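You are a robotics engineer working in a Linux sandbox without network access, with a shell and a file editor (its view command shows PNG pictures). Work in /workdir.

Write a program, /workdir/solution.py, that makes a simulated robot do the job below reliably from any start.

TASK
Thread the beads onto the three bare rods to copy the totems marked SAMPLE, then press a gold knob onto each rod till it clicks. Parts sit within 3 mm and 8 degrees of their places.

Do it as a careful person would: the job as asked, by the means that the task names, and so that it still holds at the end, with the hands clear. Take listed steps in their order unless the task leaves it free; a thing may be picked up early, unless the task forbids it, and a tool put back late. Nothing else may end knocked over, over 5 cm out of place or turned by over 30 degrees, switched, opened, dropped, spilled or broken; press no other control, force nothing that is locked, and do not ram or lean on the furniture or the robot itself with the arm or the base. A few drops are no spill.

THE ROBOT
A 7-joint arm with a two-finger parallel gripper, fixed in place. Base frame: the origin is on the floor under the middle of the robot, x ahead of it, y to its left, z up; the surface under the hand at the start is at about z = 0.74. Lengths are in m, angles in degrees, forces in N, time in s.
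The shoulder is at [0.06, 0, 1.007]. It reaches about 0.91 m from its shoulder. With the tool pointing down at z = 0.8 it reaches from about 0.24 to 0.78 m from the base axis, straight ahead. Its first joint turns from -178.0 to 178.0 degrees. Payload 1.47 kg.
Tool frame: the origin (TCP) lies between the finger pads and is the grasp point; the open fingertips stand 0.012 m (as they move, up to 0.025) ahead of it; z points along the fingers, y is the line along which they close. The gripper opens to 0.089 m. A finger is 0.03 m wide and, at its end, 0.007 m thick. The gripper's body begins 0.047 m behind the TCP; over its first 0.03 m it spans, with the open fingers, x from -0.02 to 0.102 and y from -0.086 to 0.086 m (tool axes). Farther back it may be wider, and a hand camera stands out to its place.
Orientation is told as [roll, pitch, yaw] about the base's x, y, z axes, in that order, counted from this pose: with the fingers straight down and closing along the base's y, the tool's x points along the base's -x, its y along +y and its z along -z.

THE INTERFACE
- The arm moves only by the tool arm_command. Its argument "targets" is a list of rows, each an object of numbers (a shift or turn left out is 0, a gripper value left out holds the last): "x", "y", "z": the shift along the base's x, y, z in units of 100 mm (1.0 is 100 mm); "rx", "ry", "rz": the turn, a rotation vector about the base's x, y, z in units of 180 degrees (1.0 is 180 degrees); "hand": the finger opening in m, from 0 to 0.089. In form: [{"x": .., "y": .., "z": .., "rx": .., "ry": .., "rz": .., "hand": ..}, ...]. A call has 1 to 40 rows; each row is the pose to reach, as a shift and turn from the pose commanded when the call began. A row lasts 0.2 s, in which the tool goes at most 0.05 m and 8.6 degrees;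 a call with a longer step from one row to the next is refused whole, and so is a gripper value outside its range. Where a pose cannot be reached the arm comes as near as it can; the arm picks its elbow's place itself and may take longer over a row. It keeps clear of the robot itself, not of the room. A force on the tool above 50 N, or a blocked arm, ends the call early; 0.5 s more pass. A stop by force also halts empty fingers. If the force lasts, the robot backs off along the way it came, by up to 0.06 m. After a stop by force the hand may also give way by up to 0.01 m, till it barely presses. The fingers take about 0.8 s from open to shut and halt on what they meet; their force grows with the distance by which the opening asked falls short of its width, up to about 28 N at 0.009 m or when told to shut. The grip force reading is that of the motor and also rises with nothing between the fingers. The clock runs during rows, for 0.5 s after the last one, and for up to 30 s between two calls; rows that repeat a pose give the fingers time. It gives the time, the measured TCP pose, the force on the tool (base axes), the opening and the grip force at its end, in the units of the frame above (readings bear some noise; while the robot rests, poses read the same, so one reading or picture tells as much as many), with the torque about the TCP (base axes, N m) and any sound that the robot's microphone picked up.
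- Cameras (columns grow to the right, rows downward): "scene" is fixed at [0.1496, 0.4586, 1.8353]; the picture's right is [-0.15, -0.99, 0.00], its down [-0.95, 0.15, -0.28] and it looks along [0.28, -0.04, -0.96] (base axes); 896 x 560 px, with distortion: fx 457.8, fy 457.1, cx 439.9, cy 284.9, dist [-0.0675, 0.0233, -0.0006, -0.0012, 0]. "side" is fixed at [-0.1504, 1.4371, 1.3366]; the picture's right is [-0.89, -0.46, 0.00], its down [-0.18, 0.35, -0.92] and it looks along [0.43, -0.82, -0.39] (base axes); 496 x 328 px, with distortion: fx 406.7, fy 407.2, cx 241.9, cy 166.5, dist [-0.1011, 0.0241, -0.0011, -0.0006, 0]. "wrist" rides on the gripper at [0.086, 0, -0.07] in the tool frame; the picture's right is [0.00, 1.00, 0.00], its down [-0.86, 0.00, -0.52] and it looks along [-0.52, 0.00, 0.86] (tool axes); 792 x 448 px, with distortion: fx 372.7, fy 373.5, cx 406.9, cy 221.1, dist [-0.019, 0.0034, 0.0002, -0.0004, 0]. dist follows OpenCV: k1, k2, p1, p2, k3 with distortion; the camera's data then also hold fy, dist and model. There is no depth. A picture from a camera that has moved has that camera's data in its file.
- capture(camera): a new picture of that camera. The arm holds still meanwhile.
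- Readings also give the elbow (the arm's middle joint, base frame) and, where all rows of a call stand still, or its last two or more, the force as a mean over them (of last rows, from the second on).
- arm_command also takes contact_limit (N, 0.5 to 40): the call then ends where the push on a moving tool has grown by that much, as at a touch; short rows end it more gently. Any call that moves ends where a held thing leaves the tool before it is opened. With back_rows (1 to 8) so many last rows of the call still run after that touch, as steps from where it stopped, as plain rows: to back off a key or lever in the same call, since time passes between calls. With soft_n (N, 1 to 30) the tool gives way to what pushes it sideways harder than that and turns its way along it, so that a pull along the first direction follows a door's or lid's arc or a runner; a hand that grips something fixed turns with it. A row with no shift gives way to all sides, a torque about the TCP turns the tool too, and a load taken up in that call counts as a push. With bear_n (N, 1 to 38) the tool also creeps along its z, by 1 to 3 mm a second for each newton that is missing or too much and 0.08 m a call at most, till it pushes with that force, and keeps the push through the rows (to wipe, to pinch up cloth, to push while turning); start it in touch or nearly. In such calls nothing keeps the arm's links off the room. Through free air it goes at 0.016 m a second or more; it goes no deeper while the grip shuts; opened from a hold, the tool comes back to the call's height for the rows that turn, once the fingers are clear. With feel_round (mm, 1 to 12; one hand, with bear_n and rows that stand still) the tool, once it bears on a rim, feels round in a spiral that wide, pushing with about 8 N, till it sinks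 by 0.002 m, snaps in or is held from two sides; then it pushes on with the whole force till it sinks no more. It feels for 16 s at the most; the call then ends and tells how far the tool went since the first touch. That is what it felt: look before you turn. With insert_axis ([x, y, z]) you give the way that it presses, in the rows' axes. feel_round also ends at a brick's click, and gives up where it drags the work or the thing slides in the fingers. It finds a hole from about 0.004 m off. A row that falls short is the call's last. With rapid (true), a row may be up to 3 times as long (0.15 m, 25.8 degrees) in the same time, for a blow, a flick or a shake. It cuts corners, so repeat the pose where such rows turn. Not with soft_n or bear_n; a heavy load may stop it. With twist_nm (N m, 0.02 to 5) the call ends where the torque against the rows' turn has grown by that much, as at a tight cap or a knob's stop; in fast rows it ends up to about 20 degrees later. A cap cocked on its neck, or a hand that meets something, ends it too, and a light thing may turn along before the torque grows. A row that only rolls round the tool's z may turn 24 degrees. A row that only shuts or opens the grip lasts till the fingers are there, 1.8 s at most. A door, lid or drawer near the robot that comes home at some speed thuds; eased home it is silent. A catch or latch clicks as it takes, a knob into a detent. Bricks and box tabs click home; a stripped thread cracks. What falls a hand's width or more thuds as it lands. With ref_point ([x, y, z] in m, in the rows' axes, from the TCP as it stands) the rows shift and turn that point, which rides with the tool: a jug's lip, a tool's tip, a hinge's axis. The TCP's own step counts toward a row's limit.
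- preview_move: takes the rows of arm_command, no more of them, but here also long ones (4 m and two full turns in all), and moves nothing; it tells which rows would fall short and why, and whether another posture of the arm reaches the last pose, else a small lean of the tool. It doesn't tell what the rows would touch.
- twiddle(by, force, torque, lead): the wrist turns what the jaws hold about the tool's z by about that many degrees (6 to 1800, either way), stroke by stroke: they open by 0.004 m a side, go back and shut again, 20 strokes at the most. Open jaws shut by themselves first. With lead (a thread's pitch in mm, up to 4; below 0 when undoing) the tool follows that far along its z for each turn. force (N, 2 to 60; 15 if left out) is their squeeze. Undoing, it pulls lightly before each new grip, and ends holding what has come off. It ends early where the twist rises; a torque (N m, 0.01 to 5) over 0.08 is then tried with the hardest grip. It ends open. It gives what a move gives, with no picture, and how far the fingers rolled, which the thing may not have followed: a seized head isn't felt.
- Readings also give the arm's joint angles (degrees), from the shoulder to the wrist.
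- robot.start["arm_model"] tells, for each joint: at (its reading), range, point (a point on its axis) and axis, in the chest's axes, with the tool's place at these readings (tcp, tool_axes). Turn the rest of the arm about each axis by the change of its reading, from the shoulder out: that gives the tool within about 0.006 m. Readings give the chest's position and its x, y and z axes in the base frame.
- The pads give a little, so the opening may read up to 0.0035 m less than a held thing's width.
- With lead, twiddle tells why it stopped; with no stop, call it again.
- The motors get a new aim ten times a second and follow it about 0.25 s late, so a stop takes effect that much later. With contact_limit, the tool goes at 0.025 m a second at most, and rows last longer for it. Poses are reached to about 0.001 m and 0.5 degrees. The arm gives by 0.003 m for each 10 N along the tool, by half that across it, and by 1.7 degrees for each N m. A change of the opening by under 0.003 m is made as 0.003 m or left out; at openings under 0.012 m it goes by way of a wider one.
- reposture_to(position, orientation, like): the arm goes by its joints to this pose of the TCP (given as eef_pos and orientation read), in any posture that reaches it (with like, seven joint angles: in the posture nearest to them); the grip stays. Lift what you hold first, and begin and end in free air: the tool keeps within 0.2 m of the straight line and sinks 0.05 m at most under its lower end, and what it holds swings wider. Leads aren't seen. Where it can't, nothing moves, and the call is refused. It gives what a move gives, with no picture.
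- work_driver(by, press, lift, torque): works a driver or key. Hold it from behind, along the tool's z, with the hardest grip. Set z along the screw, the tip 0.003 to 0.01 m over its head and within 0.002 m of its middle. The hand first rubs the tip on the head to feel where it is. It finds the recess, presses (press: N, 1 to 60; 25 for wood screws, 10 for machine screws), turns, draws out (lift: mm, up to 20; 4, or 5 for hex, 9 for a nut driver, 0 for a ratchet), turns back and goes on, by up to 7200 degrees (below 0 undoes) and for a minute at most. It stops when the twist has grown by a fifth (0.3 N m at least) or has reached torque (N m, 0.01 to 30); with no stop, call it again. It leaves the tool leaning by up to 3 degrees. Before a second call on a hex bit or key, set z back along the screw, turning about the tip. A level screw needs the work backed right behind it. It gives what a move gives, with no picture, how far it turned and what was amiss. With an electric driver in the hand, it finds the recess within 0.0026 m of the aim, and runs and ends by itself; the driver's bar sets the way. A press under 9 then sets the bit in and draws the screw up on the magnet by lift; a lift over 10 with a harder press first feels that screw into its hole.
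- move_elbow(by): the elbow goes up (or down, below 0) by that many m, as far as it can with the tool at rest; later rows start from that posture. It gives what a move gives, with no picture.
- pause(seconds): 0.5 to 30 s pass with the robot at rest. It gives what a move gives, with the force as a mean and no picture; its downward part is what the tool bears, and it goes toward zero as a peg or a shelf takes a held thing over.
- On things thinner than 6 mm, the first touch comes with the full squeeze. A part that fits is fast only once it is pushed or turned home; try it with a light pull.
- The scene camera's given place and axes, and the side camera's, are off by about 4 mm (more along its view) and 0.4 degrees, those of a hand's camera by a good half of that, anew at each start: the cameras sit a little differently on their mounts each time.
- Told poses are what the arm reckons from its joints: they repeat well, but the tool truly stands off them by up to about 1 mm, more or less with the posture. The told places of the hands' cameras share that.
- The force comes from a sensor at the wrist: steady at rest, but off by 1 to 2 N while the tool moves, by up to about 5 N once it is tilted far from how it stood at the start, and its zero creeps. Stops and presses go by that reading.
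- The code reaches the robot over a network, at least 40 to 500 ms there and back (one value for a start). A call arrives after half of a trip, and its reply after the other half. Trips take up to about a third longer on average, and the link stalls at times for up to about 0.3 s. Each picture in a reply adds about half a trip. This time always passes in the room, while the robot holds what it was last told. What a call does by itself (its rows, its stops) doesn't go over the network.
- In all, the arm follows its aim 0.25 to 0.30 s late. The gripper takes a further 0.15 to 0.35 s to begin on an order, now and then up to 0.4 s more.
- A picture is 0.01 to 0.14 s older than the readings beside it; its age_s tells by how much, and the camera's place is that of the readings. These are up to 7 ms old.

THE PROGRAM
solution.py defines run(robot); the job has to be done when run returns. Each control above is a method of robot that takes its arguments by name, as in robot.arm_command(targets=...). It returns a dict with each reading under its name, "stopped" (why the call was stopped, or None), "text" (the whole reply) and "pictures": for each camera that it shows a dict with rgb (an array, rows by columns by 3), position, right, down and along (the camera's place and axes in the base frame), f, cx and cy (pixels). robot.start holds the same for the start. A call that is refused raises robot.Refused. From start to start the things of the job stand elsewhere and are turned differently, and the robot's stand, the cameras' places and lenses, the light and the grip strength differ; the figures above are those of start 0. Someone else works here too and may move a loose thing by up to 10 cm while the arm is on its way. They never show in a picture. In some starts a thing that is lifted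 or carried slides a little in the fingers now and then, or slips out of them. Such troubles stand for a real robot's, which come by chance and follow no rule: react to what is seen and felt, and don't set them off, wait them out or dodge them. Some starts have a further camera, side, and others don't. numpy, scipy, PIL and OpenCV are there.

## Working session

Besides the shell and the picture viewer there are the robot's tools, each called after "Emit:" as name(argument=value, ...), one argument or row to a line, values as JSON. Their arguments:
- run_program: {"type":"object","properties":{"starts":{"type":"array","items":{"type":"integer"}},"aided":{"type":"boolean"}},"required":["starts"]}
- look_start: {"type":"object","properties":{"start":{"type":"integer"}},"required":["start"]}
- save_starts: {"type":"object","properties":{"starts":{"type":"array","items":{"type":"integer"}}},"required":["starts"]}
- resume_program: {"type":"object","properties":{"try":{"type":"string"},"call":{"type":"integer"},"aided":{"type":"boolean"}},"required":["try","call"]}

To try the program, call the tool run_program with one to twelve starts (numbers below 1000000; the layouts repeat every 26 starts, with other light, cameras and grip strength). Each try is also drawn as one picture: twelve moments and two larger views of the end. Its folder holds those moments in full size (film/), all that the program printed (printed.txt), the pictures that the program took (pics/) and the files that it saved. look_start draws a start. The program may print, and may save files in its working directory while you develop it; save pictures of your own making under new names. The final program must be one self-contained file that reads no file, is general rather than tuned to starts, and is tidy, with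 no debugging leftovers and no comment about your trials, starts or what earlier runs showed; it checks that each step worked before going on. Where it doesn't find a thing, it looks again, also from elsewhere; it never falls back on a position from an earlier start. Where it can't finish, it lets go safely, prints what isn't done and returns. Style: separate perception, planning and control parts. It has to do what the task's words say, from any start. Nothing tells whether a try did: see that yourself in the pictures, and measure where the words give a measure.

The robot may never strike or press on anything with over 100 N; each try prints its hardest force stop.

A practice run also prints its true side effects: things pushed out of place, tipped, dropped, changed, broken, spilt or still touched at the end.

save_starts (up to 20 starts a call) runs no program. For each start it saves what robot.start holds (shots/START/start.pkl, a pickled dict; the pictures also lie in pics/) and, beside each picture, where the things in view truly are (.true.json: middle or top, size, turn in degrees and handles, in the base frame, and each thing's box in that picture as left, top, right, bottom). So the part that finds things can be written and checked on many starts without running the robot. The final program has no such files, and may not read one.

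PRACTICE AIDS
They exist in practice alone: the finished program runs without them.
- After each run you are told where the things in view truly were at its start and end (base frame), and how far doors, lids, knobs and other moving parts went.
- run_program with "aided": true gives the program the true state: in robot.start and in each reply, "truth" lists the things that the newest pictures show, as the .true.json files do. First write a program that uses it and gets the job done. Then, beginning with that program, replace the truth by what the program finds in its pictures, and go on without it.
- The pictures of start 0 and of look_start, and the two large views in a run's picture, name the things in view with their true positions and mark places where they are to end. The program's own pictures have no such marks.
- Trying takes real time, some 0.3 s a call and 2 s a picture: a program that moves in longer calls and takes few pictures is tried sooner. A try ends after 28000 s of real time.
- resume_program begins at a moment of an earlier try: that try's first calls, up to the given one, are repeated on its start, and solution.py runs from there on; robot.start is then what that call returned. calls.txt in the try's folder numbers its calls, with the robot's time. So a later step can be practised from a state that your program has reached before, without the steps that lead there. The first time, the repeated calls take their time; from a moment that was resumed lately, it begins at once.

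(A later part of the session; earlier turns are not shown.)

```bash
cd /workdir; cat > tmp/d.sh <<'EOF'
#!/bin/bash
# dev log of the last run that matches $1, compacted
cd /workdir/runs; cat $(ls | grep "${1:-.}" | tail -1)/dev.txt | python3 -c "
import sys,re
for l in sys.stdin:
    l=re.sub(r' +',' ',l.strip()).replace('[ ','[').replace(' ]',']'); l=re.sub(r'(?<![\d.])((?!0\.[0-9]{3,4}\b)\d+\.\d)\d+',r'\1',l); h=l.split(' ',3); b=h[3]
    new=b.split()[0] in ('pick','TROUBLE','press','sample','put','SEARCH','LOST')
    print('\n'+' '.join(h[:2])+' '+b if new else ' | '+b,end='')
print()"
EOF
tmp/d.sh
```

```text
 | ELBOW 0.052 0.052 13.7 | ELBOW 0.112 0.061 15.7
c30 p10 sample True [['green bell', 'white ball', 'pink disc', 'yellow barrel', 'blue diamond'], ['blue bell', 'yellow disc', 'red ball', 'white disc', 'green barrel', 'pink diamond', 'blue disc'], ['orange bell', 'blue barrel', 'white diamond', 'green disc', 'yellow ball']]
c30 p10 pick green bell [0.3437 0.0659 0.745] turn 0.0 tilt 0 | gripped [0.3429 0.0661 0.745] 0.048 [0. -0.1 0.1] | base [-0.8638 0.0845] 0.461 | line up 0 turn 15 tilt 0.0 depth 0.0 fit 0.358 off 1.4 0.536 | sunk True 60.2 [0.0302 -0.1382 0.1] | on the rod 0.927 1.0
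c46 p14 pick white ball [0.4079 -0.1464 0.756] turn 0.0 tilt 0 | gripped [0.4071 -0.1465 0.756] 0.038 [0.2 0.2 0.] | base [0.2083 0.3486] 0.496 | line up 0 turn 15 tilt 0.0 depth 0.0 fit 0.322 off 2.2 2.2 | sunk True 59.7 [-3.5 0.8 1.8] | on the rod 0.201 0.806
c62 p18 pick pink disc [0.3105 -0.0133 0.746] turn 0.0 tilt 0 | gripped [0.3097 -0.0135 0.746] 0.052 [0.1 0. -0.1] | base [0.1535 -0.3448] 0.505 | line up 0 turn 15 tilt 0.0 depth 0.0 fit 0.235 off 1.0 0.654 | sunk True 60.0 [0.1382 0.0302 0.] | on the rod 0.821 1.3
c78 p22 pick yellow barrel [0.5624 -0.0461 0.754] turn 0.0 tilt 0 | gripped [0.5608 -0.0458 0.754] 0.0 [0.3 -0.1 0.] | base [0.0631 0.3542] 0.457 | line up 0 turn 0 tilt 0.0 depth 0.0 fit 0.274 off 1.1 0.368 | sunk True 60.1 [-0.0953 0.0304 0.3] | on the rod 0.745 1.1
c94 p26 pick blue diamond [0.3993 -0.0273 0.752] turn -30.0 tilt 0 | gripped [0.3989 -0.027 0.752] 0.045 [0.2 0. 0.1] | base [0.0962 -0.1782] 0.558 | line up 0 turn 15 tilt 0.0 depth 0.036 fit 0.267 off 1.3 0.259 | sunk True 35.8 [-3.5 1. 1.9] | on the rod 0.753 0.551
c110 p30 pick blue bell [0.3302 0.3077 0.745] turn 0.0 tilt 0 | gripped [0.3294 0.3089 0.745] 0.048 [0.5 0.1 -0.1] | base [0.0383 -0.3353] 0.546 | line up 1 turn 0 tilt 0.0 depth 0.0 fit 0.344 off 0.537 1.0 | sunk False 2.2 [-0.1111 -0.0875 0.] | base [-0.0543 0.0] 0.535 | line up 1 turn 0 tilt 0.891 depth 0.0 fit 0.553 off 6.2 10.6 | base [-0.0738 0.1907] 0.547 | line up 1 turn 0 tilt 11.5 depth 0.0 fit 0.317 off 1.7 8.7 | base [-0.0264 0.1121] 0.6 | line up 1 turn 0 tilt 19.7 depth 0.0 fit 0.327 off 1.2 1.0 | sunk False 1.6 [-0.0994 0.0113 0.4] | base [0.1523 -0.1817] 0.6 | line up 1 turn 0 tilt 20.4 depth 0.0 fit 0.388 off 0.693 2.3 | sunk True 60.8 [0.1109 0.0877 0.2] | HEARD thud | on the rod 0.767 0.768
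c141 p38 pick yellow disc [0.8088 -0.1606 0.746] turn 0.0 tilt 15 | gripped [0.8075 -0.1608 0.746] 0.052 [0.6 0.1 0.3] | base [0.0363 -0.0547] 0.5 | line up 1 turn 0 tilt 15.0 depth 0.0 fit 0.218 off 0.951 0.132 | sunk True 59.0 [-3. -0.3 3.] | on the rod 0.8 1.2
c157 p42 pick red ball [0.4968 0.3168 0.756] turn 0.0 tilt 0 | gripped [0.4962 0.3181 0.756] 0.038 [0.1 0. 0.2] | base [-0.1851 0.0045] 0.564 | line up 1 turn 0 tilt 0.0 depth 0.0 fit 0.318 off 1.8 2.2 | sunk True 59.3 [-3.8 1.1 1.7] | on the rod 0.758 0.855
c173 p46 pick white disc [0.323 0.4556 0.746] turn 0.0 tilt 0 | gripped [0.3223 0.4555 0.746] 0.0 [-0.6 -0.2 2.9]
c181 p48 TROUBLE the fingers missed the white disc
c182 p48 SEARCH white disc 0 | ELBOW 0.0 0.0 -13.1 | ELBOW 0.112 0.058 -15.2
c200 p55 pick white disc [0.3068 0.4026 0.746] turn 0.0 tilt 0 | gripped [0.3059 0.4023 0.746] 0.051 [0.3 -0.1 0.2] | base [0.4092 0.1538] 0.537 | line up 1 turn 0 tilt 0.0 depth 0.0 fit 0.251 off 0.645 0.174 | sunk False 2.7 [-0.3213 -0.1636 0.] | base [0.0538 -0.1464] 0.557 | line up 1 turn 0 tilt 0.079 depth 0.0 fit 0.217 off 0.802 1.3 | sunk True 60.4 [-0.0878 0.1109 0.3] | on the rod 0.401 1.0
c221 p60 pick green barrel [0.3918 0.1659 0.754] turn 0.0 tilt 0 | gripped [0.3921 0.1663 0.754] 0.0 [0. 0. 0.7] | base [0.0138 0.097] 0.633 | line up 1 turn 0 tilt 0.0 depth 0.0 fit 0.355 off 0.841 0.097 | sunk True 59.9 [-0.0116 -0.0993 0.1] | on the rod 0.667 0.841
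c237 p64 pick pink diamond [0.5457 -0.2308 0.752] turn 0.0 tilt 0 | gripped [0.5447 -0.2313 0.752] 0.045 [0.1 0.1 0.1] | base [-0.0562 0.0583] 0.604 | line up 1 turn 0 tilt 0.0 depth 0.048 fit 0.224 off 0.862 0.316 | sunk True 47.6 [-3.3 -0.7 2.3] | on the rod 0.733 0.951
c253 p68 pick blue disc [0.6936 -0.153 0.746] turn 0.0 tilt 0 | gripped [0.6925 -0.1536 0.746] 0.051 [0.1 -0.2 0.1] | base [-0.1737 0.0057] 0.668 | line up 1 turn 0 tilt 0.0 depth 0.024 fit 0.227 off 1.0 0.502 | sunk False 3.6 [-0.1745 0.2226 -0.3] | base [0.1475 -0.0685] 0.6 | line up 1 turn 0 tilt -0.1 depth 0.024 fit 0.2 off 2.5 8.7 | base [0.0408 0.0167] 0.629 | line up 1 turn 0 tilt 8.4 depth 0.023 fit 0.2 off 0.826 0.944 | sunk False 4.7 [-0.7069 -0.0156 0.3] | base [-0.0188 0.129] 0.621 | line up 1 turn 0 tilt 9.0 depth 0.024 fit 0.256 off 1.6 5.1 | sunk True 22.3 [0.3097 0.064 0.1] | on the rod 0.715 0.855
c281 p75 pick orange bell [0.276 -0.2432 0.745] turn 0.0 tilt 0 | ELBOW 0.074 0.0 -19.7
c284 p76 TROUBLE the orange bell is not where it was
c285 p76 SEARCH orange bell 0 | ELBOW 0.111 0.059 15.6
c302 p83 pick orange bell [0.2752 -0.2432 0.745] turn 0.0 tilt 0
c306 p85 TROUBLE the orange bell is not where it was
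c307 p85 SEARCH orange bell 0 | ELBOW 0.051 0.051 13.2 | ELBOW 0.1 0.071 18.3
c325 p92 pick orange bell [0.2754 -0.2435 0.745] turn 0.0 tilt 0
c329 p94 TROUBLE the orange bell is not where it was
c330 p94 SEARCH orange bell 0 | ELBOW 0.053 0.053 13.8 | ELBOW 0.113 0.063 16.0
c348 p101 pick orange bell [0.2756 -0.2433 0.745] turn 0.0 tilt 0
c352 p103 TROUBLE the orange bell is not where it was
c353 p103 SEARCH orange bell 0 | ELBOW 0.051 0.051 13.1 | ELBOW 0.1 0.061 15.8
c371 p110 pick orange bell [0.2755 -0.243 0.745] turn 0.0 tilt 0 | gripped [0.2743 -0.2428 0.745] 0.048 [0.5 0. 0.4] | base [-0.368 0.3133] 0.588 | line up 2 turn -45 tilt 0.0 depth 0.0 fit 0.315 off 0.273 0.215 | sunk False 2.5 [-0.9155 -0.9284 0.9] | base [-0.0258 -0.011] 0.641 | line up 2 turn -45 tilt 0.084 depth 0.0 fit 0.295 off 0.482 0.228 | sunk True 59.9 [-0.1526 0.1292 0.1] | on the rod 0.849 0.816
c392 p115 pick blue barrel [0.3936 0.509 0.754] turn 0.0 tilt 0 | ELBOW 0.052 0.044 29.8 | gripped [0.3931 0.5086 0.754] 0.0 [0.3 -0.1 0.6] | base [-0.1102 -0.2102] 0.598 | line up 2 turn -45 tilt 0.0 depth 0.0 fit 0.323 off 1.0 0.559 | sunk True 59.2 [-3.4 -0.4 1.6] | on the rod 0.454 0.942
c409 p119 pick white diamond [0.3144 -0.1689 0.752] turn 0.0 tilt 0 | ELBOW 0.0 0.061 -17.2 | gripped [0.3142 -0.1682 0.752] 0.045 [0.4 0.1 0.5] | base [0.213 0.1284] 0.642 | line up 2 turn -45 tilt 0.0 depth 0.0 fit 0.353 off 0.766 0.6 | sunk True 59.9 [0.0763 -0.0646 0.] | on the rod 0.772 1.2
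c426 p123 pick green disc [0.6459 -0.0321 0.746] turn 0.0 tilt 0 | gripped [0.6452 -0.0324 0.746] 0.051 [0.4 -0.2 0.5] | base [0.301 -0.0062] 0.738 | line up 2 turn -45 tilt 0.0 depth 0.056 fit 0.266 off 1.6 0.413 | sunk False 3.2 [-0.1167 -0.2939 0.1] | base [-0.3631 -0.2806] 0.709 | line up 2 turn -45 tilt -0.378 depth 0.056 fit 0.309 off 0.989 2.2 | sunk True 56.1 [-0.0119 0.1409 0.1] | on the rod 0.823 0.811
c447 p128 pick yellow ball [0.6071 0.2101 0.756] turn 0.0 tilt 0 | gripped [0.6066 0.211 0.756] 0.038 [0.6 -0.1 0.5] | base [0.1889 -0.2951] 0.791 | line up 2 turn -45 tilt 0.0 depth 0.044 fit 0.479 off 2.1 1.9 | sunk False 3.9 [0.0118 -0.1409 -0.1] | base [0.0863 0.0644] 0.784 | line up 2 turn -45 tilt 1.8 depth 0.044 fit 0.616 off 1.0 1.5 | sunk False 11.9 [2.5 -0.6 -1.3] | on the rod 0.862 0.783
c468 p133 pick gold knob [0.6907 0.2413 0.7523] turn 56.1 tilt 0 | gripped [0.6903 0.2414 0.7523] 0.024 [0.6 -0.2 0.7]
c476 p135 put down [0.5109 0.2972 0.7663] turn 75.0 tilt 0
c482 p135 pick gold knob [0.5764 0.0499 0.7523] turn 24.3 tilt 0 | gripped [0.5756 0.0 0.7523] 0.024 [0.5 -0.3 0.4]
c490 p137 put down [0.5295 -0.2668 0.766] turn 75.0 tilt 0
c496 p137 pick gold knob [0.6574 0.3815 0.7523] turn 10.1 tilt 0 | gripped [0.6567 0.3812 0.7523] 0.025 [0.4 -0.1 0.7]
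c504 p139 put down [0.4256 0.3974 0.7667] turn 75.0 tilt 0
c510 p139 TROUBLE there is no way to grasp the gold knob
c511 p139 pick gold knob [0.5139 0.2972 0.7523] turn -109.3 tilt 48 | gripped [0.5124 0.2969 0.7523] 0.024 [0.5 -0.3 0.7] | base [0.062 0.5896] 0.678 | line up 0 turn 0 tilt -51.0 depth 0.007 fit 0.357 off 1.5 1.0 | sunk True 5.7 [0.4723 0.1642 0.2] | on the rod 0.846 0.888 | base [0.0558 -0.5508] 0.728
c532 p144 press (np.int64(0), 0) True [0.3378 0.3334 0.425] [0.5 -0.3 1.1] | HEARD snap | pressed [2.2 1.1 -1.] [-4.9 -1.7 19.8] snap
```

```bash
cd /workdir && wc -l src/*.py && cat src/00_head.py src/10_things.py src/20_views.py
```

```text
  143 src/00_head.py
  194 src/10_things.py
  211 src/20_views.py
  170 src/22_finding.py
   89 src/24_sample.py
  123 src/26_scene.py
  133 src/30_planning.py
  209 src/32_grasps.py
  109 src/40_control.py
  316 src/50_job.py
 1697 total
"""Copies the sample totems: threads the beads onto the rods and presses the knobs on.

Lengths are in m, angles in degrees and places in the robot's base frame, unless noted.
"""
import copy
from dataclasses import dataclass, field, replace

import cv2
import numpy as np
from scipy.ndimage import gaussian_filter1d
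from scipy.spatial.transform import Rotation

# ======================================================================================
# Geometry
# ======================================================================================

UP = np.array([0.0, 0.0, 1.0])
TABLE_Z = 0.74
SHOULDER = np.array([0.06, 0.0, 1.007])
FULL_OPENING = 0.089
CAMERA_SEAT = np.array([0.086, 0.0, -0.07])  # in the tool frame


class Trouble(Exception):
    """A step did not work out."""


class BadGrip(Trouble):
    """The held part has to be grasped anew."""


class Hopeless(Trouble):
    """Trying again won't help."""


def unit(v):
    return v / np.linalg.norm(v, axis=-1, keepdims=True)


def wrap(angle):
    return (angle + 180.0) % 360.0 - 180.0


def sind(angle):
    return np.sin(np.radians(angle))


def cosd(angle):
    return np.cos(np.radians(angle))


def level(heading):
    """The level unit vector with this heading."""
    return np.array([cosd(heading), sind(heading), 0.0])


def heading_of(v):
    return float(np.degrees(np.arctan2(v[1], v[0])))


def angle_between(a, b):
    return float(np.degrees(np.arccos(np.clip(unit(a) @ unit(b), -1.0, 1.0))))


def azimuth(p):
    return heading_of(p - SHOULDER)


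def radius(p):
    return float(np.hypot(*(p - SHOULDER)[:2]))


def around_shoulder(r, heading, z):
    return np.r_[(SHOULDER + r * level(heading))[:2], z]


def at_height(p, z):
    return np.array([p[0], p[1], z])


def turned(rotation_vector):
    return cv2.Rodrigues(np.asarray(rotation_vector, float))[0]


def box_corners(low, high):
    return np.array([[x, y, z] for x in (low[0], high[0]) for y in (low[1], high[1])
                     for z in (low[2], high[2])])


@dataclass(frozen=True, eq=False)
class Pose:
    """A pose of the tool.

    The camera side of the hand heads `turn` degrees to the left of straight outward.
    A positive `tilt` raises the camera and points the fingers that way; `roll` leans
    the hand about its heading.
    """
    p: np.ndarray
    turn: float = 0.0
    tilt: float = 0.0
    roll: float = 0.0

    @classmethod
    def headed(cls, p, heading, tilt=0.0, roll=0.0):
        return cls(p, wrap(heading - azimuth(p)), tilt, roll)

    @classmethod
    def from_axes(cls, p, axes, near_turn):
        heading, tilt, roll = Rotation.from_matrix(axes * [1, -1, -1]).as_euler("ZXY", degrees=True)[[0, 2, 1]]
        return cls(p, near_turn + wrap(heading - azimuth(p) - near_turn), -tilt, roll)

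    @property
    def heading(self):
        return azimuth(self.p) + self.turn

    @property
    def axes(self):
        return (turned(UP * np.radians(self.heading)) @ turned([np.radians(self.roll), 0, 0])
                @ turned([0, -np.radians(self.tilt), 0])) * [1, -1, -1]

    def moved_to(self, p):
        """The same orientation at another place."""
        return replace(self, p=p, turn=self.turn + wrap(azimuth(self.p) - azimuth(p)))

    def shifted(self, by):
        return self.moved_to(self.p + by)

    def blend(self, other, share):
        """A pose on the way to another, swinging round the shoulder."""
        a, b = (np.array([radius(q.p), azimuth(q.p), q.p[2], q.turn, q.tilt, q.roll]) for q in (self, other))
        mix = a + (b - a) * share
        return Pose(around_shoulder(*mix[:3]), *mix[3:])

    def span(self, other):
        """The length and the angle of the way to another pose."""
        arc = np.radians(azimuth(other.p) - azimuth(self.p)) * max(radius(self.p), radius(other.p))
        length = np.linalg.norm([radius(other.p) - radius(self.p), arc, other.p[2] - self.p[2]])
        angle = np.hypot(other.heading - self.heading, other.tilt - self.tilt) + abs(other.roll - self.roll)
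        return length, angle


def tool_axes(reading):
    return Rotation.from_euler("xyz", reading["orientation"], degrees=True).as_matrix() * [-1, 1, -1]


# ======================================================================================
# The shapes of the things and of the hand
# ======================================================================================

TABLE_HALF = np.array([0.6, 0.35])
ROD_RADIUS, ROD_SPACING, ROD_SPARE = 0.004, 0.085, 0.014
PLATE_HALF = np.array([0.125, 0.04])
PLATE_TOP, PLATE_BEVEL = TABLE_Z + 0.02, 0.001
SAMPLE_TOP = TABLE_Z + 0.112
SAMPLE_HALF = np.array([0.135, 0.05])
BORE_RADIUS, BORE_CHAMFER = 0.0045, 0.0012
KNOB_DROOP, SOCKET_DEPTH = 9.0, 0.0113  # the rod's way into a knob before the catch
GLOSS_INSET = 0.5  # pixels by which the outline of a glossy, round thing seems to lie inside the true one


def circle(r, z, count=48):
    angles = np.linspace(0, 2 * np.pi, count, endpoint=False)
    return np.c_[r * np.cos(angles), r * np.sin(angles), np.full(count, z)]


class Shape:
    """A turned shape: its profile (radius, height), the height of its waist and half its band's width, in mm."""

    def __init__(self, name, waist, profile, band=0.0):
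        self.name, self.waist, self.band = name, waist / 1000, band / 1000
        self.profile = np.array(profile) / 1000
        self.radius, self.height = self.profile.max(axis=0)
        self.reversible = abs(2 * self.waist - self.height) < 1e-4
        self.cloud = np.concatenate([circle(r, z) for r, z in self.profile])


DISC = Shape("disc", 6, [(12, 0), (24.7, 1.8), (26, 4.8), (26, 7.2), (24.7, 10.2), (12, 12)], band=4.2)
BALL = Shape("ball", 16, [(np.sqrt(19.5 ** 2 - (z - 16) ** 2), z) for z in (0, 2, 5, 8.5, 12, 16, 20, 23.5, 27, 30, 32)])
BARREL = Shape("barrel", 14, [(12.3, 0), (14.4, 7), (15, 14), (14.4, 21), (12.3, 28)])
DIAMOND = Shape("diamond", 12, [(9.5, 0), (22.5, 7.7), (22.5, 16.3), (9.5, 24)], band=4.3)
BELL = Shape("bell", 5, [(23.3, 0), (24, 3), (24, 6.5), (22.6, 10), (20.7, 14), (18, 18), (14, 21), (10, 24)])
KNOB = Shape("knob", 12, [(9, 0), (11.9, 3), (12.3, 12), (11.7, 17), (10.1, 20), (8.1, 23), (5.9, 26), (3, 29), (1, 31)])
BEAD_SHAPES = (DISC, BALL, BARREL, DIAMOND, BELL)
GOLD_KNOB = ("gold", KNOB)


def height_of(stack):
    return sum(shape.height for _, shape in stack)


def name_of(kind):
    return f"{kind[0]} {kind[1].name}"


@dataclass(eq=False)
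class Part:
    """A bead or a knob: the middle of its waist, and its axis from foot to head."""
    colour: str
    shape: Shape
    centre: np.ndarray
    axis: np.ndarray = field(default_factory=UP.copy)

    @property
    def kind(self):
        return self.colour, self.shape

    @property
    def foot(self):
        return self.centre - self.axis * self.shape.waist

    @property
    def upright(self):
        return self.axis[2] > 0.985

    def held_by(self, tcp, axes):
        """This part in the frame of a tool."""
        return replace(self, centre=(self.centre - tcp) @ axes, axis=self.axis @ axes)

    def carried_to(self, tcp, axes):
        """This part, given in the tool frame, in the base frame."""
        return replace(self, centre=axes @ self.centre + tcp, axis=axes @ self.axis)

    def place(self, points):
        """Points of the shape's own frame in the base frame."""
        side = unit(np.cross(self.axis, UP if abs(self.axis[2]) < 0.9 else [1.0, 0.0, 0.0]))
        return points @ np.array([side, np.cross(self.axis, side), self.axis]) + self.foot

    @property
    def cloud(self):
        return self.place(self.shape.cloud)

    def nudge(self, shift, turn):
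        self.centre, self.axis = self.centre + shift, turned(turn) @ self.axis

    def contours(self, view, reach):
        """The outline, the crease where the band meets the near face, and in a fine search the bore's mouth."""
        shape, cloud = self.shape, self.cloud
        facing = unit(view.position - self.centre) @ self.axis
        points, pixels, normals = view.outline(cloud)
        if shape.band and abs(facing) > 0.3:
            face = view.outline(cloud[np.sign(facing) * (shape.cloud[:, 2] - shape.waist) > 0.99 * shape.band])
            apart = np.linalg.norm(pixels[:, None] - face[1], axis=2).min(axis=1) > reach + 1.5
            found = [(*face, 0.0), (points[apart], pixels[apart], normals[apart], GLOSS_INSET)]
        else:
            found = [(points, pixels, normals, GLOSS_INSET)]
        if reach <= 4 and view.scale(self.centre) > 600 and abs(facing) > 0.45 and shape is not KNOB:
            depth = shape.height - BORE_CHAMFER if facing > 0 else BORE_CHAMFER
            found.append((*view.outline(self.place(circle(BORE_RADIUS, depth)), step=1.5), 0.0))
        return found


@dataclass(eq=False)
class Plate:
    """A plate with three rods in a row: the middle of its top face, the row's heading, and what each rod carries."""
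    centre: np.ndarray
    heading: float
    stacks: list = field(default_factory=lambda: [[], [], []])  # (colour, shape) from the bottom up
    rod_lengths: tuple = (0.0, 0.0, 0.0)  # zero while unknown

    def rod(self, index):
        return self.centre + (index - 1) * ROD_SPACING * level(self.heading)

    def tip(self, index):
        return self.rod(index) + UP * self.rod_lengths[index]

    def free_length(self, index):
        return self.rod_lengths[index] - height_of(self.stacks[index])

    def parts(self, index):
        stack = self.stacks[index]
        return [Part(colour, shape, self.rod(index) + UP * (height_of(stack[:i]) + shape.waist))
                for i, (colour, shape) in enumerate(stack)]

    def place(self, points):
        return points @ np.array([level(self.heading), level(self.heading + 90), UP]) + self.centre

    @property
    def corners(self):
        return self.place(np.c_[np.array([[1, 1], [-1, 1], [-1, -1], [1, -1]]) * PLATE_HALF, np.full(4, -PLATE_BEVEL)])

    def nudge(self, shift, turn):
        self.centre, self.heading = self.centre + shift, self.heading + np.degrees(turn[2])

    def contours(self, view, reach):
        """The outlines of the beads and rods and the edges of the top face, as far as they aren't covered."""
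        bodies = [(part.cloud, GLOSS_INSET) for index in range(3) for part in self.parts(index)]
        bodies += [(np.concatenate([circle(ROD_RADIUS, -z, 16) for z in np.linspace(0.001, self.free_length(index), 9)])
                    + self.tip(index), 0.0) for index in range(3) if self.free_length(index) > 0.005]
        bodies.sort(key=lambda body: -body[0][:, 2].mean())
        rim = np.concatenate([np.linspace(a, b, 12, endpoint=False) for a, b in zip(self.corners, np.roll(self.corners, -1, 0))])
        found, covered = [], np.zeros(view.size[::-1], np.uint8)
        for cloud, inset in bodies + [(rim, 0.0)]:
            points, pixels, normals = view.outline(cloud, step=4.0)
            bare = view.lookup(covered | view.near_paint if cloud is rim else covered, pixels) == 0
            found.append((points[bare], pixels[bare], normals[bare], inset))
            cv2.fillConvexPoly(covered, np.int32(pixels + 3 * normals), 1)
        return found


@dataclass(eq=False)
class Table:
    """The table top: its middle, and the heading of its long side, with the wall on the left of that."""
    centre: np.ndarray
    heading: float

    def margin(self, points):
        """How far points lie inside the edges."""
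        along = np.abs((points - self.centre) @ level(self.heading))
        return np.minimum(TABLE_HALF[0] - along, TABLE_HALF[1] - np.abs(TABLE_HALF[1] - self.from_wall(points)))

    def from_wall(self, points):
        return TABLE_HALF[1] - (points - self.centre) @ level(self.heading + 90)


def fingertip(opening):
    """How far the fingertips stand ahead of the TCP; they swing on links as they shut."""
    return np.sqrt(0.055 ** 2 - (opening / 2 - 0.0089) ** 2) - 0.03


def finger_boxes(opening):
    """Boxes (low corner, high corner) in the tool frame that hold the fingers."""
    tip, half = fingertip(opening), opening / 2
    left = [((-0.0152, half, tip - 0.04), (0.0152, half + 0.0075, tip)),
            ((-0.0152, half, tip - 0.04), (0.0152, half + 0.013, tip - 0.017)),
            ((-0.016, half - 0.002, tip - 0.06), (0.016, half + 0.022, tip - 0.04)),
            ((-0.018, 0.012, -0.06), (0.018, half + 0.042, tip - 0.055))]
    right = [((x0, -y1, z0), (x1, -y0, z1)) for (x0, y0, z0), (x1, y1, z1) in left]
    return np.array(left + right)


def hand_boxes(opening):
    """The same for the whole hand: fingers, palm, camera, body and flange."""
    wide = max(0.06, opening / 2 + 0.042)
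    return np.concatenate([finger_boxes(opening), [((-0.021, -wide, -0.077), (0.021, wide, -0.047)),
                                                   ((0.0, -0.022, -0.1), (0.108, 0.022, -0.047)),
                                                   ((-0.04, -0.062, -0.16), (0.04, 0.062, -0.077)),
                                                   ((-0.05, -0.05, -0.3), (0.05, 0.05, -0.16))]])


# ======================================================================================
# Perception: pictures, colours and edges
# ======================================================================================

UNSEEN, OTHER, TABLE, GREY, WHITE = range(5)
PAINTS = {"red": (-6, 14, 0.58), "orange": (14, 32, 0.62), "yellow": (32, 62, 0.58), "green": (80, 165, 0.25),
          "blue": (-160, -110, 0.3), "pink": (-50, -6, 0.33)}  # least hue, most hue, least saturation
LABELS = {"white": WHITE} | {name: WHITE + 1 + i for i, name in enumerate(PAINTS)}
LABEL_COUNT = WHITE + 1 + len(PAINTS)
TABLE_TINT = np.float32([1.0, 0.815, 0.65])  # the table's colour under a neutral light


class View:
    """A picture of the wrist camera. `mount` holds the correction of the camera's seat, which all views share."""

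    def __init__(self, picture, mount, tcp, axes, opening):
        self.rgb, self.mount = picture["rgb"], mount
        self.tcp, self.tool_axes = tcp, axes
        self.told_position = np.array(picture["position"], float)
        u, _, vt = np.linalg.svd(np.array([picture["right"], picture["down"], picture["along"]], float))
        self.told_axes = u @ vt
        self.focal = np.array([picture["f"], picture.get("fy", picture["f"])])
        self.middle = np.array([picture["cx"], picture["cy"]])
        self.distortion = np.array(picture.get("dist", np.zeros(5)), float)
        self.size = np.array(self.rgb.shape[1::-1])
        self.tones = cv2.cvtColor(self.rgb.astype(np.float32), cv2.COLOR_RGB2YCrCb) * np.float32([0.5, 1, 1])
        self.hidden = self.mask([box_corners(*box) @ axes.T + tcp for box in finger_boxes(opening)], grow=4)
        self.labels = self.near_paint = self.brightness = None

    @property
    def position(self):
        return self.told_position + self.mount[:3] @ self.told_axes

    @property
    def axes(self):
        return turned(self.mount[3:]) @ self.told_axes

    def depth(self, points):
        return (points - self.position) @ self.axes[2]

    def scale(self, point):
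        """Pixels per metre at a point."""
        return self.focal[0] / max(self.depth(point), 1e-3)

    def project(self, points):
        local = (points - self.position) @ self.axes.T
        x, y = (np.clip(local[..., i] / np.maximum(local[..., 2], 1e-3), -3, 3) for i in (0, 1))
        k1, k2, p1, p2, k3 = self.distortion
        rr = np.minimum(x * x + y * y, 3.0)
        gain = 1 + rr * (k1 + rr * (k2 + rr * k3))
        bent = [x * gain + 2 * p1 * x * y + p2 * (rr + 2 * x * x), y * gain + 2 * p2 * x * y + p1 * (rr + 2 * y * y)]
        return np.stack(bent, axis=-1) * self.focal + self.middle

    def on_level(self, pixel, z):
        """Where the ray of a pixel meets a level plane."""
        plain = ((np.asarray(pixel, float) - self.middle) / self.focal).reshape(1, 1, 2)
        ray = np.r_[cv2.undistortPoints(plain, np.eye(3), self.distortion).ravel(), 1.0] @ self.axes
        return self.position + ray * (z - self.position[2]) / min(ray[2], -1e-3)

    def inside(self, pixels, border=0):
        return np.all((pixels >= border) & (pixels <= self.size - 1 - border), axis=-1)

    def lookup(self, image, pixels):
        """An image's values at these pixels, and zero outside."""
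        at = np.clip(np.rint(pixels), 0, self.size - 1).astype(int)
        return image[at[..., 1], at[..., 0]] * self.inside(pixels)

    def labels_at(self, points):
        return self.lookup(self.labels, self.project(points))

    def mask(self, clouds, grow=0):
        """The pixels covered by convex things."""
        image = np.zeros(self.size[::-1], np.uint8)
        for cloud in clouds:
            cv2.fillConvexPoly(image, cv2.convexHull(np.rint(self.project(cloud)).astype(np.int32)), 1)
        return grown(image, grow)

    def without(self, clouds):
        """The same view with these things blanked out."""
        rest, blank = copy.copy(self), self.mask(clouds, grow=3)
        rest.hidden, rest.labels = self.hidden | blank, np.where(blank, UNSEEN, self.labels)
        return rest

    def shares(self, cloud):
        """For each label, its share of a thing's visible pixels; all zero if little of the thing can be seen."""
        counts = np.bincount(self.labels[self.mask([cloud])], minlength=LABEL_COUNT)
        counts[UNSEEN] = 0
        whole = cv2.contourArea(cv2.convexHull(np.float32(self.project(cloud))))
        return counts / max(counts.sum(), 1) * (self.depth(cloud).min() > 0.02 and counts.sum() > 0.4 * whole)

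    def showing(self, patch):
        """The same view with nothing in it but a patch of pixels."""
        plain = copy.copy(self)
        plain.tones = cv2.GaussianBlur(np.float32(patch) * 30, (0, 0), 1.0)[..., None].repeat(3, axis=2)
        return plain

    def outline(self, cloud, step=2.5):
        """Points along the outline of a convex thing, their pixels and the outward normals."""
        corners = self.project(cloud)
        order = cv2.convexHull(corners.astype(np.float32), returnPoints=False)[:, 0]
        order = np.r_[order, order[0]]
        sides = np.diff(corners[order], axis=0)
        lengths = np.maximum(np.linalg.norm(sides, axis=1), 1e-9)
        ends = np.cumsum(lengths)
        along = np.linspace(0, ends[-1], int(np.clip(ends[-1] / step, 20, 400)), endpoint=False)
        i = np.searchsorted(ends, along, side="right")
        share = ((along - ends[i]) / lengths[i] + 1)[:, None]
        points = cloud[order[i]] * (1 - share) + cloud[order[i + 1]] * share
        return points, self.project(points), sides[i, ::-1] * [1, -1] / lengths[i, None]

    def edge_offsets(self, pixels, normals, reach):
        """How far along each normal the likeliest edge lies; NaN where there is none."""
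        offsets = np.arange(-reach - 2, reach + 2.01, 0.5)
        profile = 0
        for aside in (-1, 0, 1):
            at = pixels[:, None] + aside * (normals[:, ::-1] * [1, -1])[:, None] + offsets[:, None] * normals[:, None]
            profile += cv2.remap(self.tones, at.astype(np.float32), None, cv2.INTER_CUBIC, borderMode=cv2.BORDER_REPLICATE)
        slope = np.linalg.norm(gaussian_filter1d(profile, 1.5, axis=1, order=1, mode="nearest"), axis=2) * 2 / 3
        inner = slope[:, 1:-1]
        peaks = (inner >= slope[:, :-2]) & (inner > slope[:, 2:]) & (np.abs(offsets[1:-1]) <= reach) & (inner > 1.2)
        merit = peaks * inner * np.exp(-0.5 * (offsets[1:-1] / reach) ** 2)
        best, rows = merit.argmax(axis=1) + 1, np.arange(len(pixels))
        before, peak, after = (slope[rows, best + k] for k in (-1, 0, 1))
        found = offsets[best] + 0.25 * (before - after) / np.minimum(before - 2 * peak + after, -1e-6)
        return np.where(merit.max(axis=1) > 0, found, np.nan)

    def label_colours(self, table_rgb):
        """Sorts the pixels by colour, with the table as the reference for the light."""
        balanced = cv2.GaussianBlur(self.rgb.astype(np.float32), (0, 0), 0.8) * np.float32(TABLE_TINT / table_rgb)
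        hue, saturation, value = cv2.split(cv2.cvtColor(balanced, cv2.COLOR_RGB2HSV))
        hue = wrap(hue)
        coarse = np.uint8(np.clip(cv2.resize(value, None, fx=0.125, fy=0.125, interpolation=cv2.INTER_AREA) * 100, 0, 255))
        surround = cv2.resize(cv2.medianBlur(coarse, 31), tuple(self.size)) / 100
        labels = np.full(value.shape, OTHER, np.uint8)
        labels[(np.abs(hue - 26) < 10) & (np.abs(saturation - 0.35) < 0.13) & (np.abs(value - 1) < 0.55)] = TABLE
        labels[(saturation < 0.18) & (value > 0.25) & (value < 1.1)] = GREY
        labels[(saturation < 0.3) & (value > 1.22 * np.maximum(surround, 0.9))] = WHITE
        for name, (low, high, least) in PAINTS.items():
            labels[(hue >= low) & (hue < high) & (saturation > least) & (value > 0.16)] = LABELS[name]
        labels[self.hidden] = UNSEEN
        self.labels, self.brightness = labels, value
        self.near_paint = grown(cv2.morphologyEx(np.uint8(labels >= WHITE), cv2.MORPH_OPEN, np.ones((3, 3))), 5)


def grown(image, by):
    return cv2.dilate(np.uint8(image), cv2.getStructuringElement(cv2.MORPH_ELLIPSE, (2 * by + 1,) * 2)) > 0


def motions(*columns):
    """The ways in which a fit may move a thing, each as a likely (shift, turn) or just a shift."""
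    return np.array([np.r_[np.ravel(column), np.zeros(3)][:6] for column in columns]).T


SLIDING = motions([0.02, 0, 0], [0, 0.02, 0])
SLIDING_AND_TURNING = motions([0.02, 0, 0], [0, 0.02, 0], [0, 0, 0, 0, 0, 0.5])
MOUNT_PLAY = np.diag([0.003] * 3 + [0.005] * 3)


def measure_edges(view, thing, reach):
    """The visible contour points of a thing, their normals and the offsets of the edges from them."""
    found = []
    for points, pixels, normals, inset in thing.contours(view, reach):
        free = view.inside(pixels, border=3) & ~view.lookup(view.hidden, pixels)
        if free.any():
            offsets = view.edge_offsets(pixels[free] - inset * normals[free], normals[free], reach)
            found.append((points[free], normals[free], offsets))
    return [np.concatenate(part) for part in zip(*found)] if found else (np.zeros((0, 3)), np.zeros((0, 2)), np.zeros(0))


def misfit(view, thing):
    """The mean distance between a thing's contours and the edges: 0 to 2, in pixels, less strict close up."""
    offsets = measure_edges(view, thing, 3)[2] / max(1.0, view.scale(thing.centre) / 1500)
    return float(np.mean(np.fmin(np.abs(offsets), 2.0))) if len(offsets) > 10 else 2.0


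def fit_to_edges(sightings, freedom, reaches, mount=None):
    """Moves things, and the camera's seat if given, till their contours lie on the edges in the pictures.

    `sightings` lists (view, thing), `freedom` maps each thing to its motions, and
    `reaches` tells for each round how many pixels away an edge is looked for.
    """
    slots, count = {}, 0
    for thing, ways in freedom.items():
        slots[thing], count = slice(count, count + ways.shape[1]), count + ways.shape[1]
    moved = np.zeros(count) if mount is None else np.r_[np.zeros(count), mount / MOUNT_PLAY.diagonal()]
    for reach in reaches:
        slopes, gaps = [], []
        for view, thing in sightings:
            points, normals, offsets = measure_edges(view, thing, reach)
            hit = ~np.isnan(offsets)
            local = (points[hit] - view.position) @ view.axes.T
            pull = normals[hit] * view.focal / local[:, 2:]
            pull = np.c_[pull, -(pull * local[:, :2]).sum(axis=1) / local[:, 2]]
            slope = np.zeros((len(local), len(moved)))
            outward = pull @ view.axes
            slope[:, slots[thing]] = np.c_[outward, np.cross(points[hit] - thing.centre, outward)] @ freedom[thing]
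            if mount is not None:
                slope[:, count:] = np.c_[-pull, np.cross(local, pull)] @ MOUNT_PLAY
            slopes.append(slope)
            gaps.append(offsets[hit])
        slopes, gaps, step = np.concatenate(slopes), np.concatenate(gaps), np.zeros(len(moved))
        for tolerance in np.maximum(0.4, reach / np.array([1.5, 3.0, 5.0, 5.0])):
            weighted = slopes.T / (1 + ((gaps - slopes @ step) / tolerance) ** 2) / max(1.5, reach / 2) ** 2
            step = np.linalg.solve(weighted @ slopes + np.eye(len(moved)), weighted @ gaps - moved)
        moved += step
        for thing, ways in freedom.items():
            thing.nudge(*np.split(ways @ step[slots[thing]], 2))
        if mount is not None:
            mount += MOUNT_PLAY @ step[count:]
```

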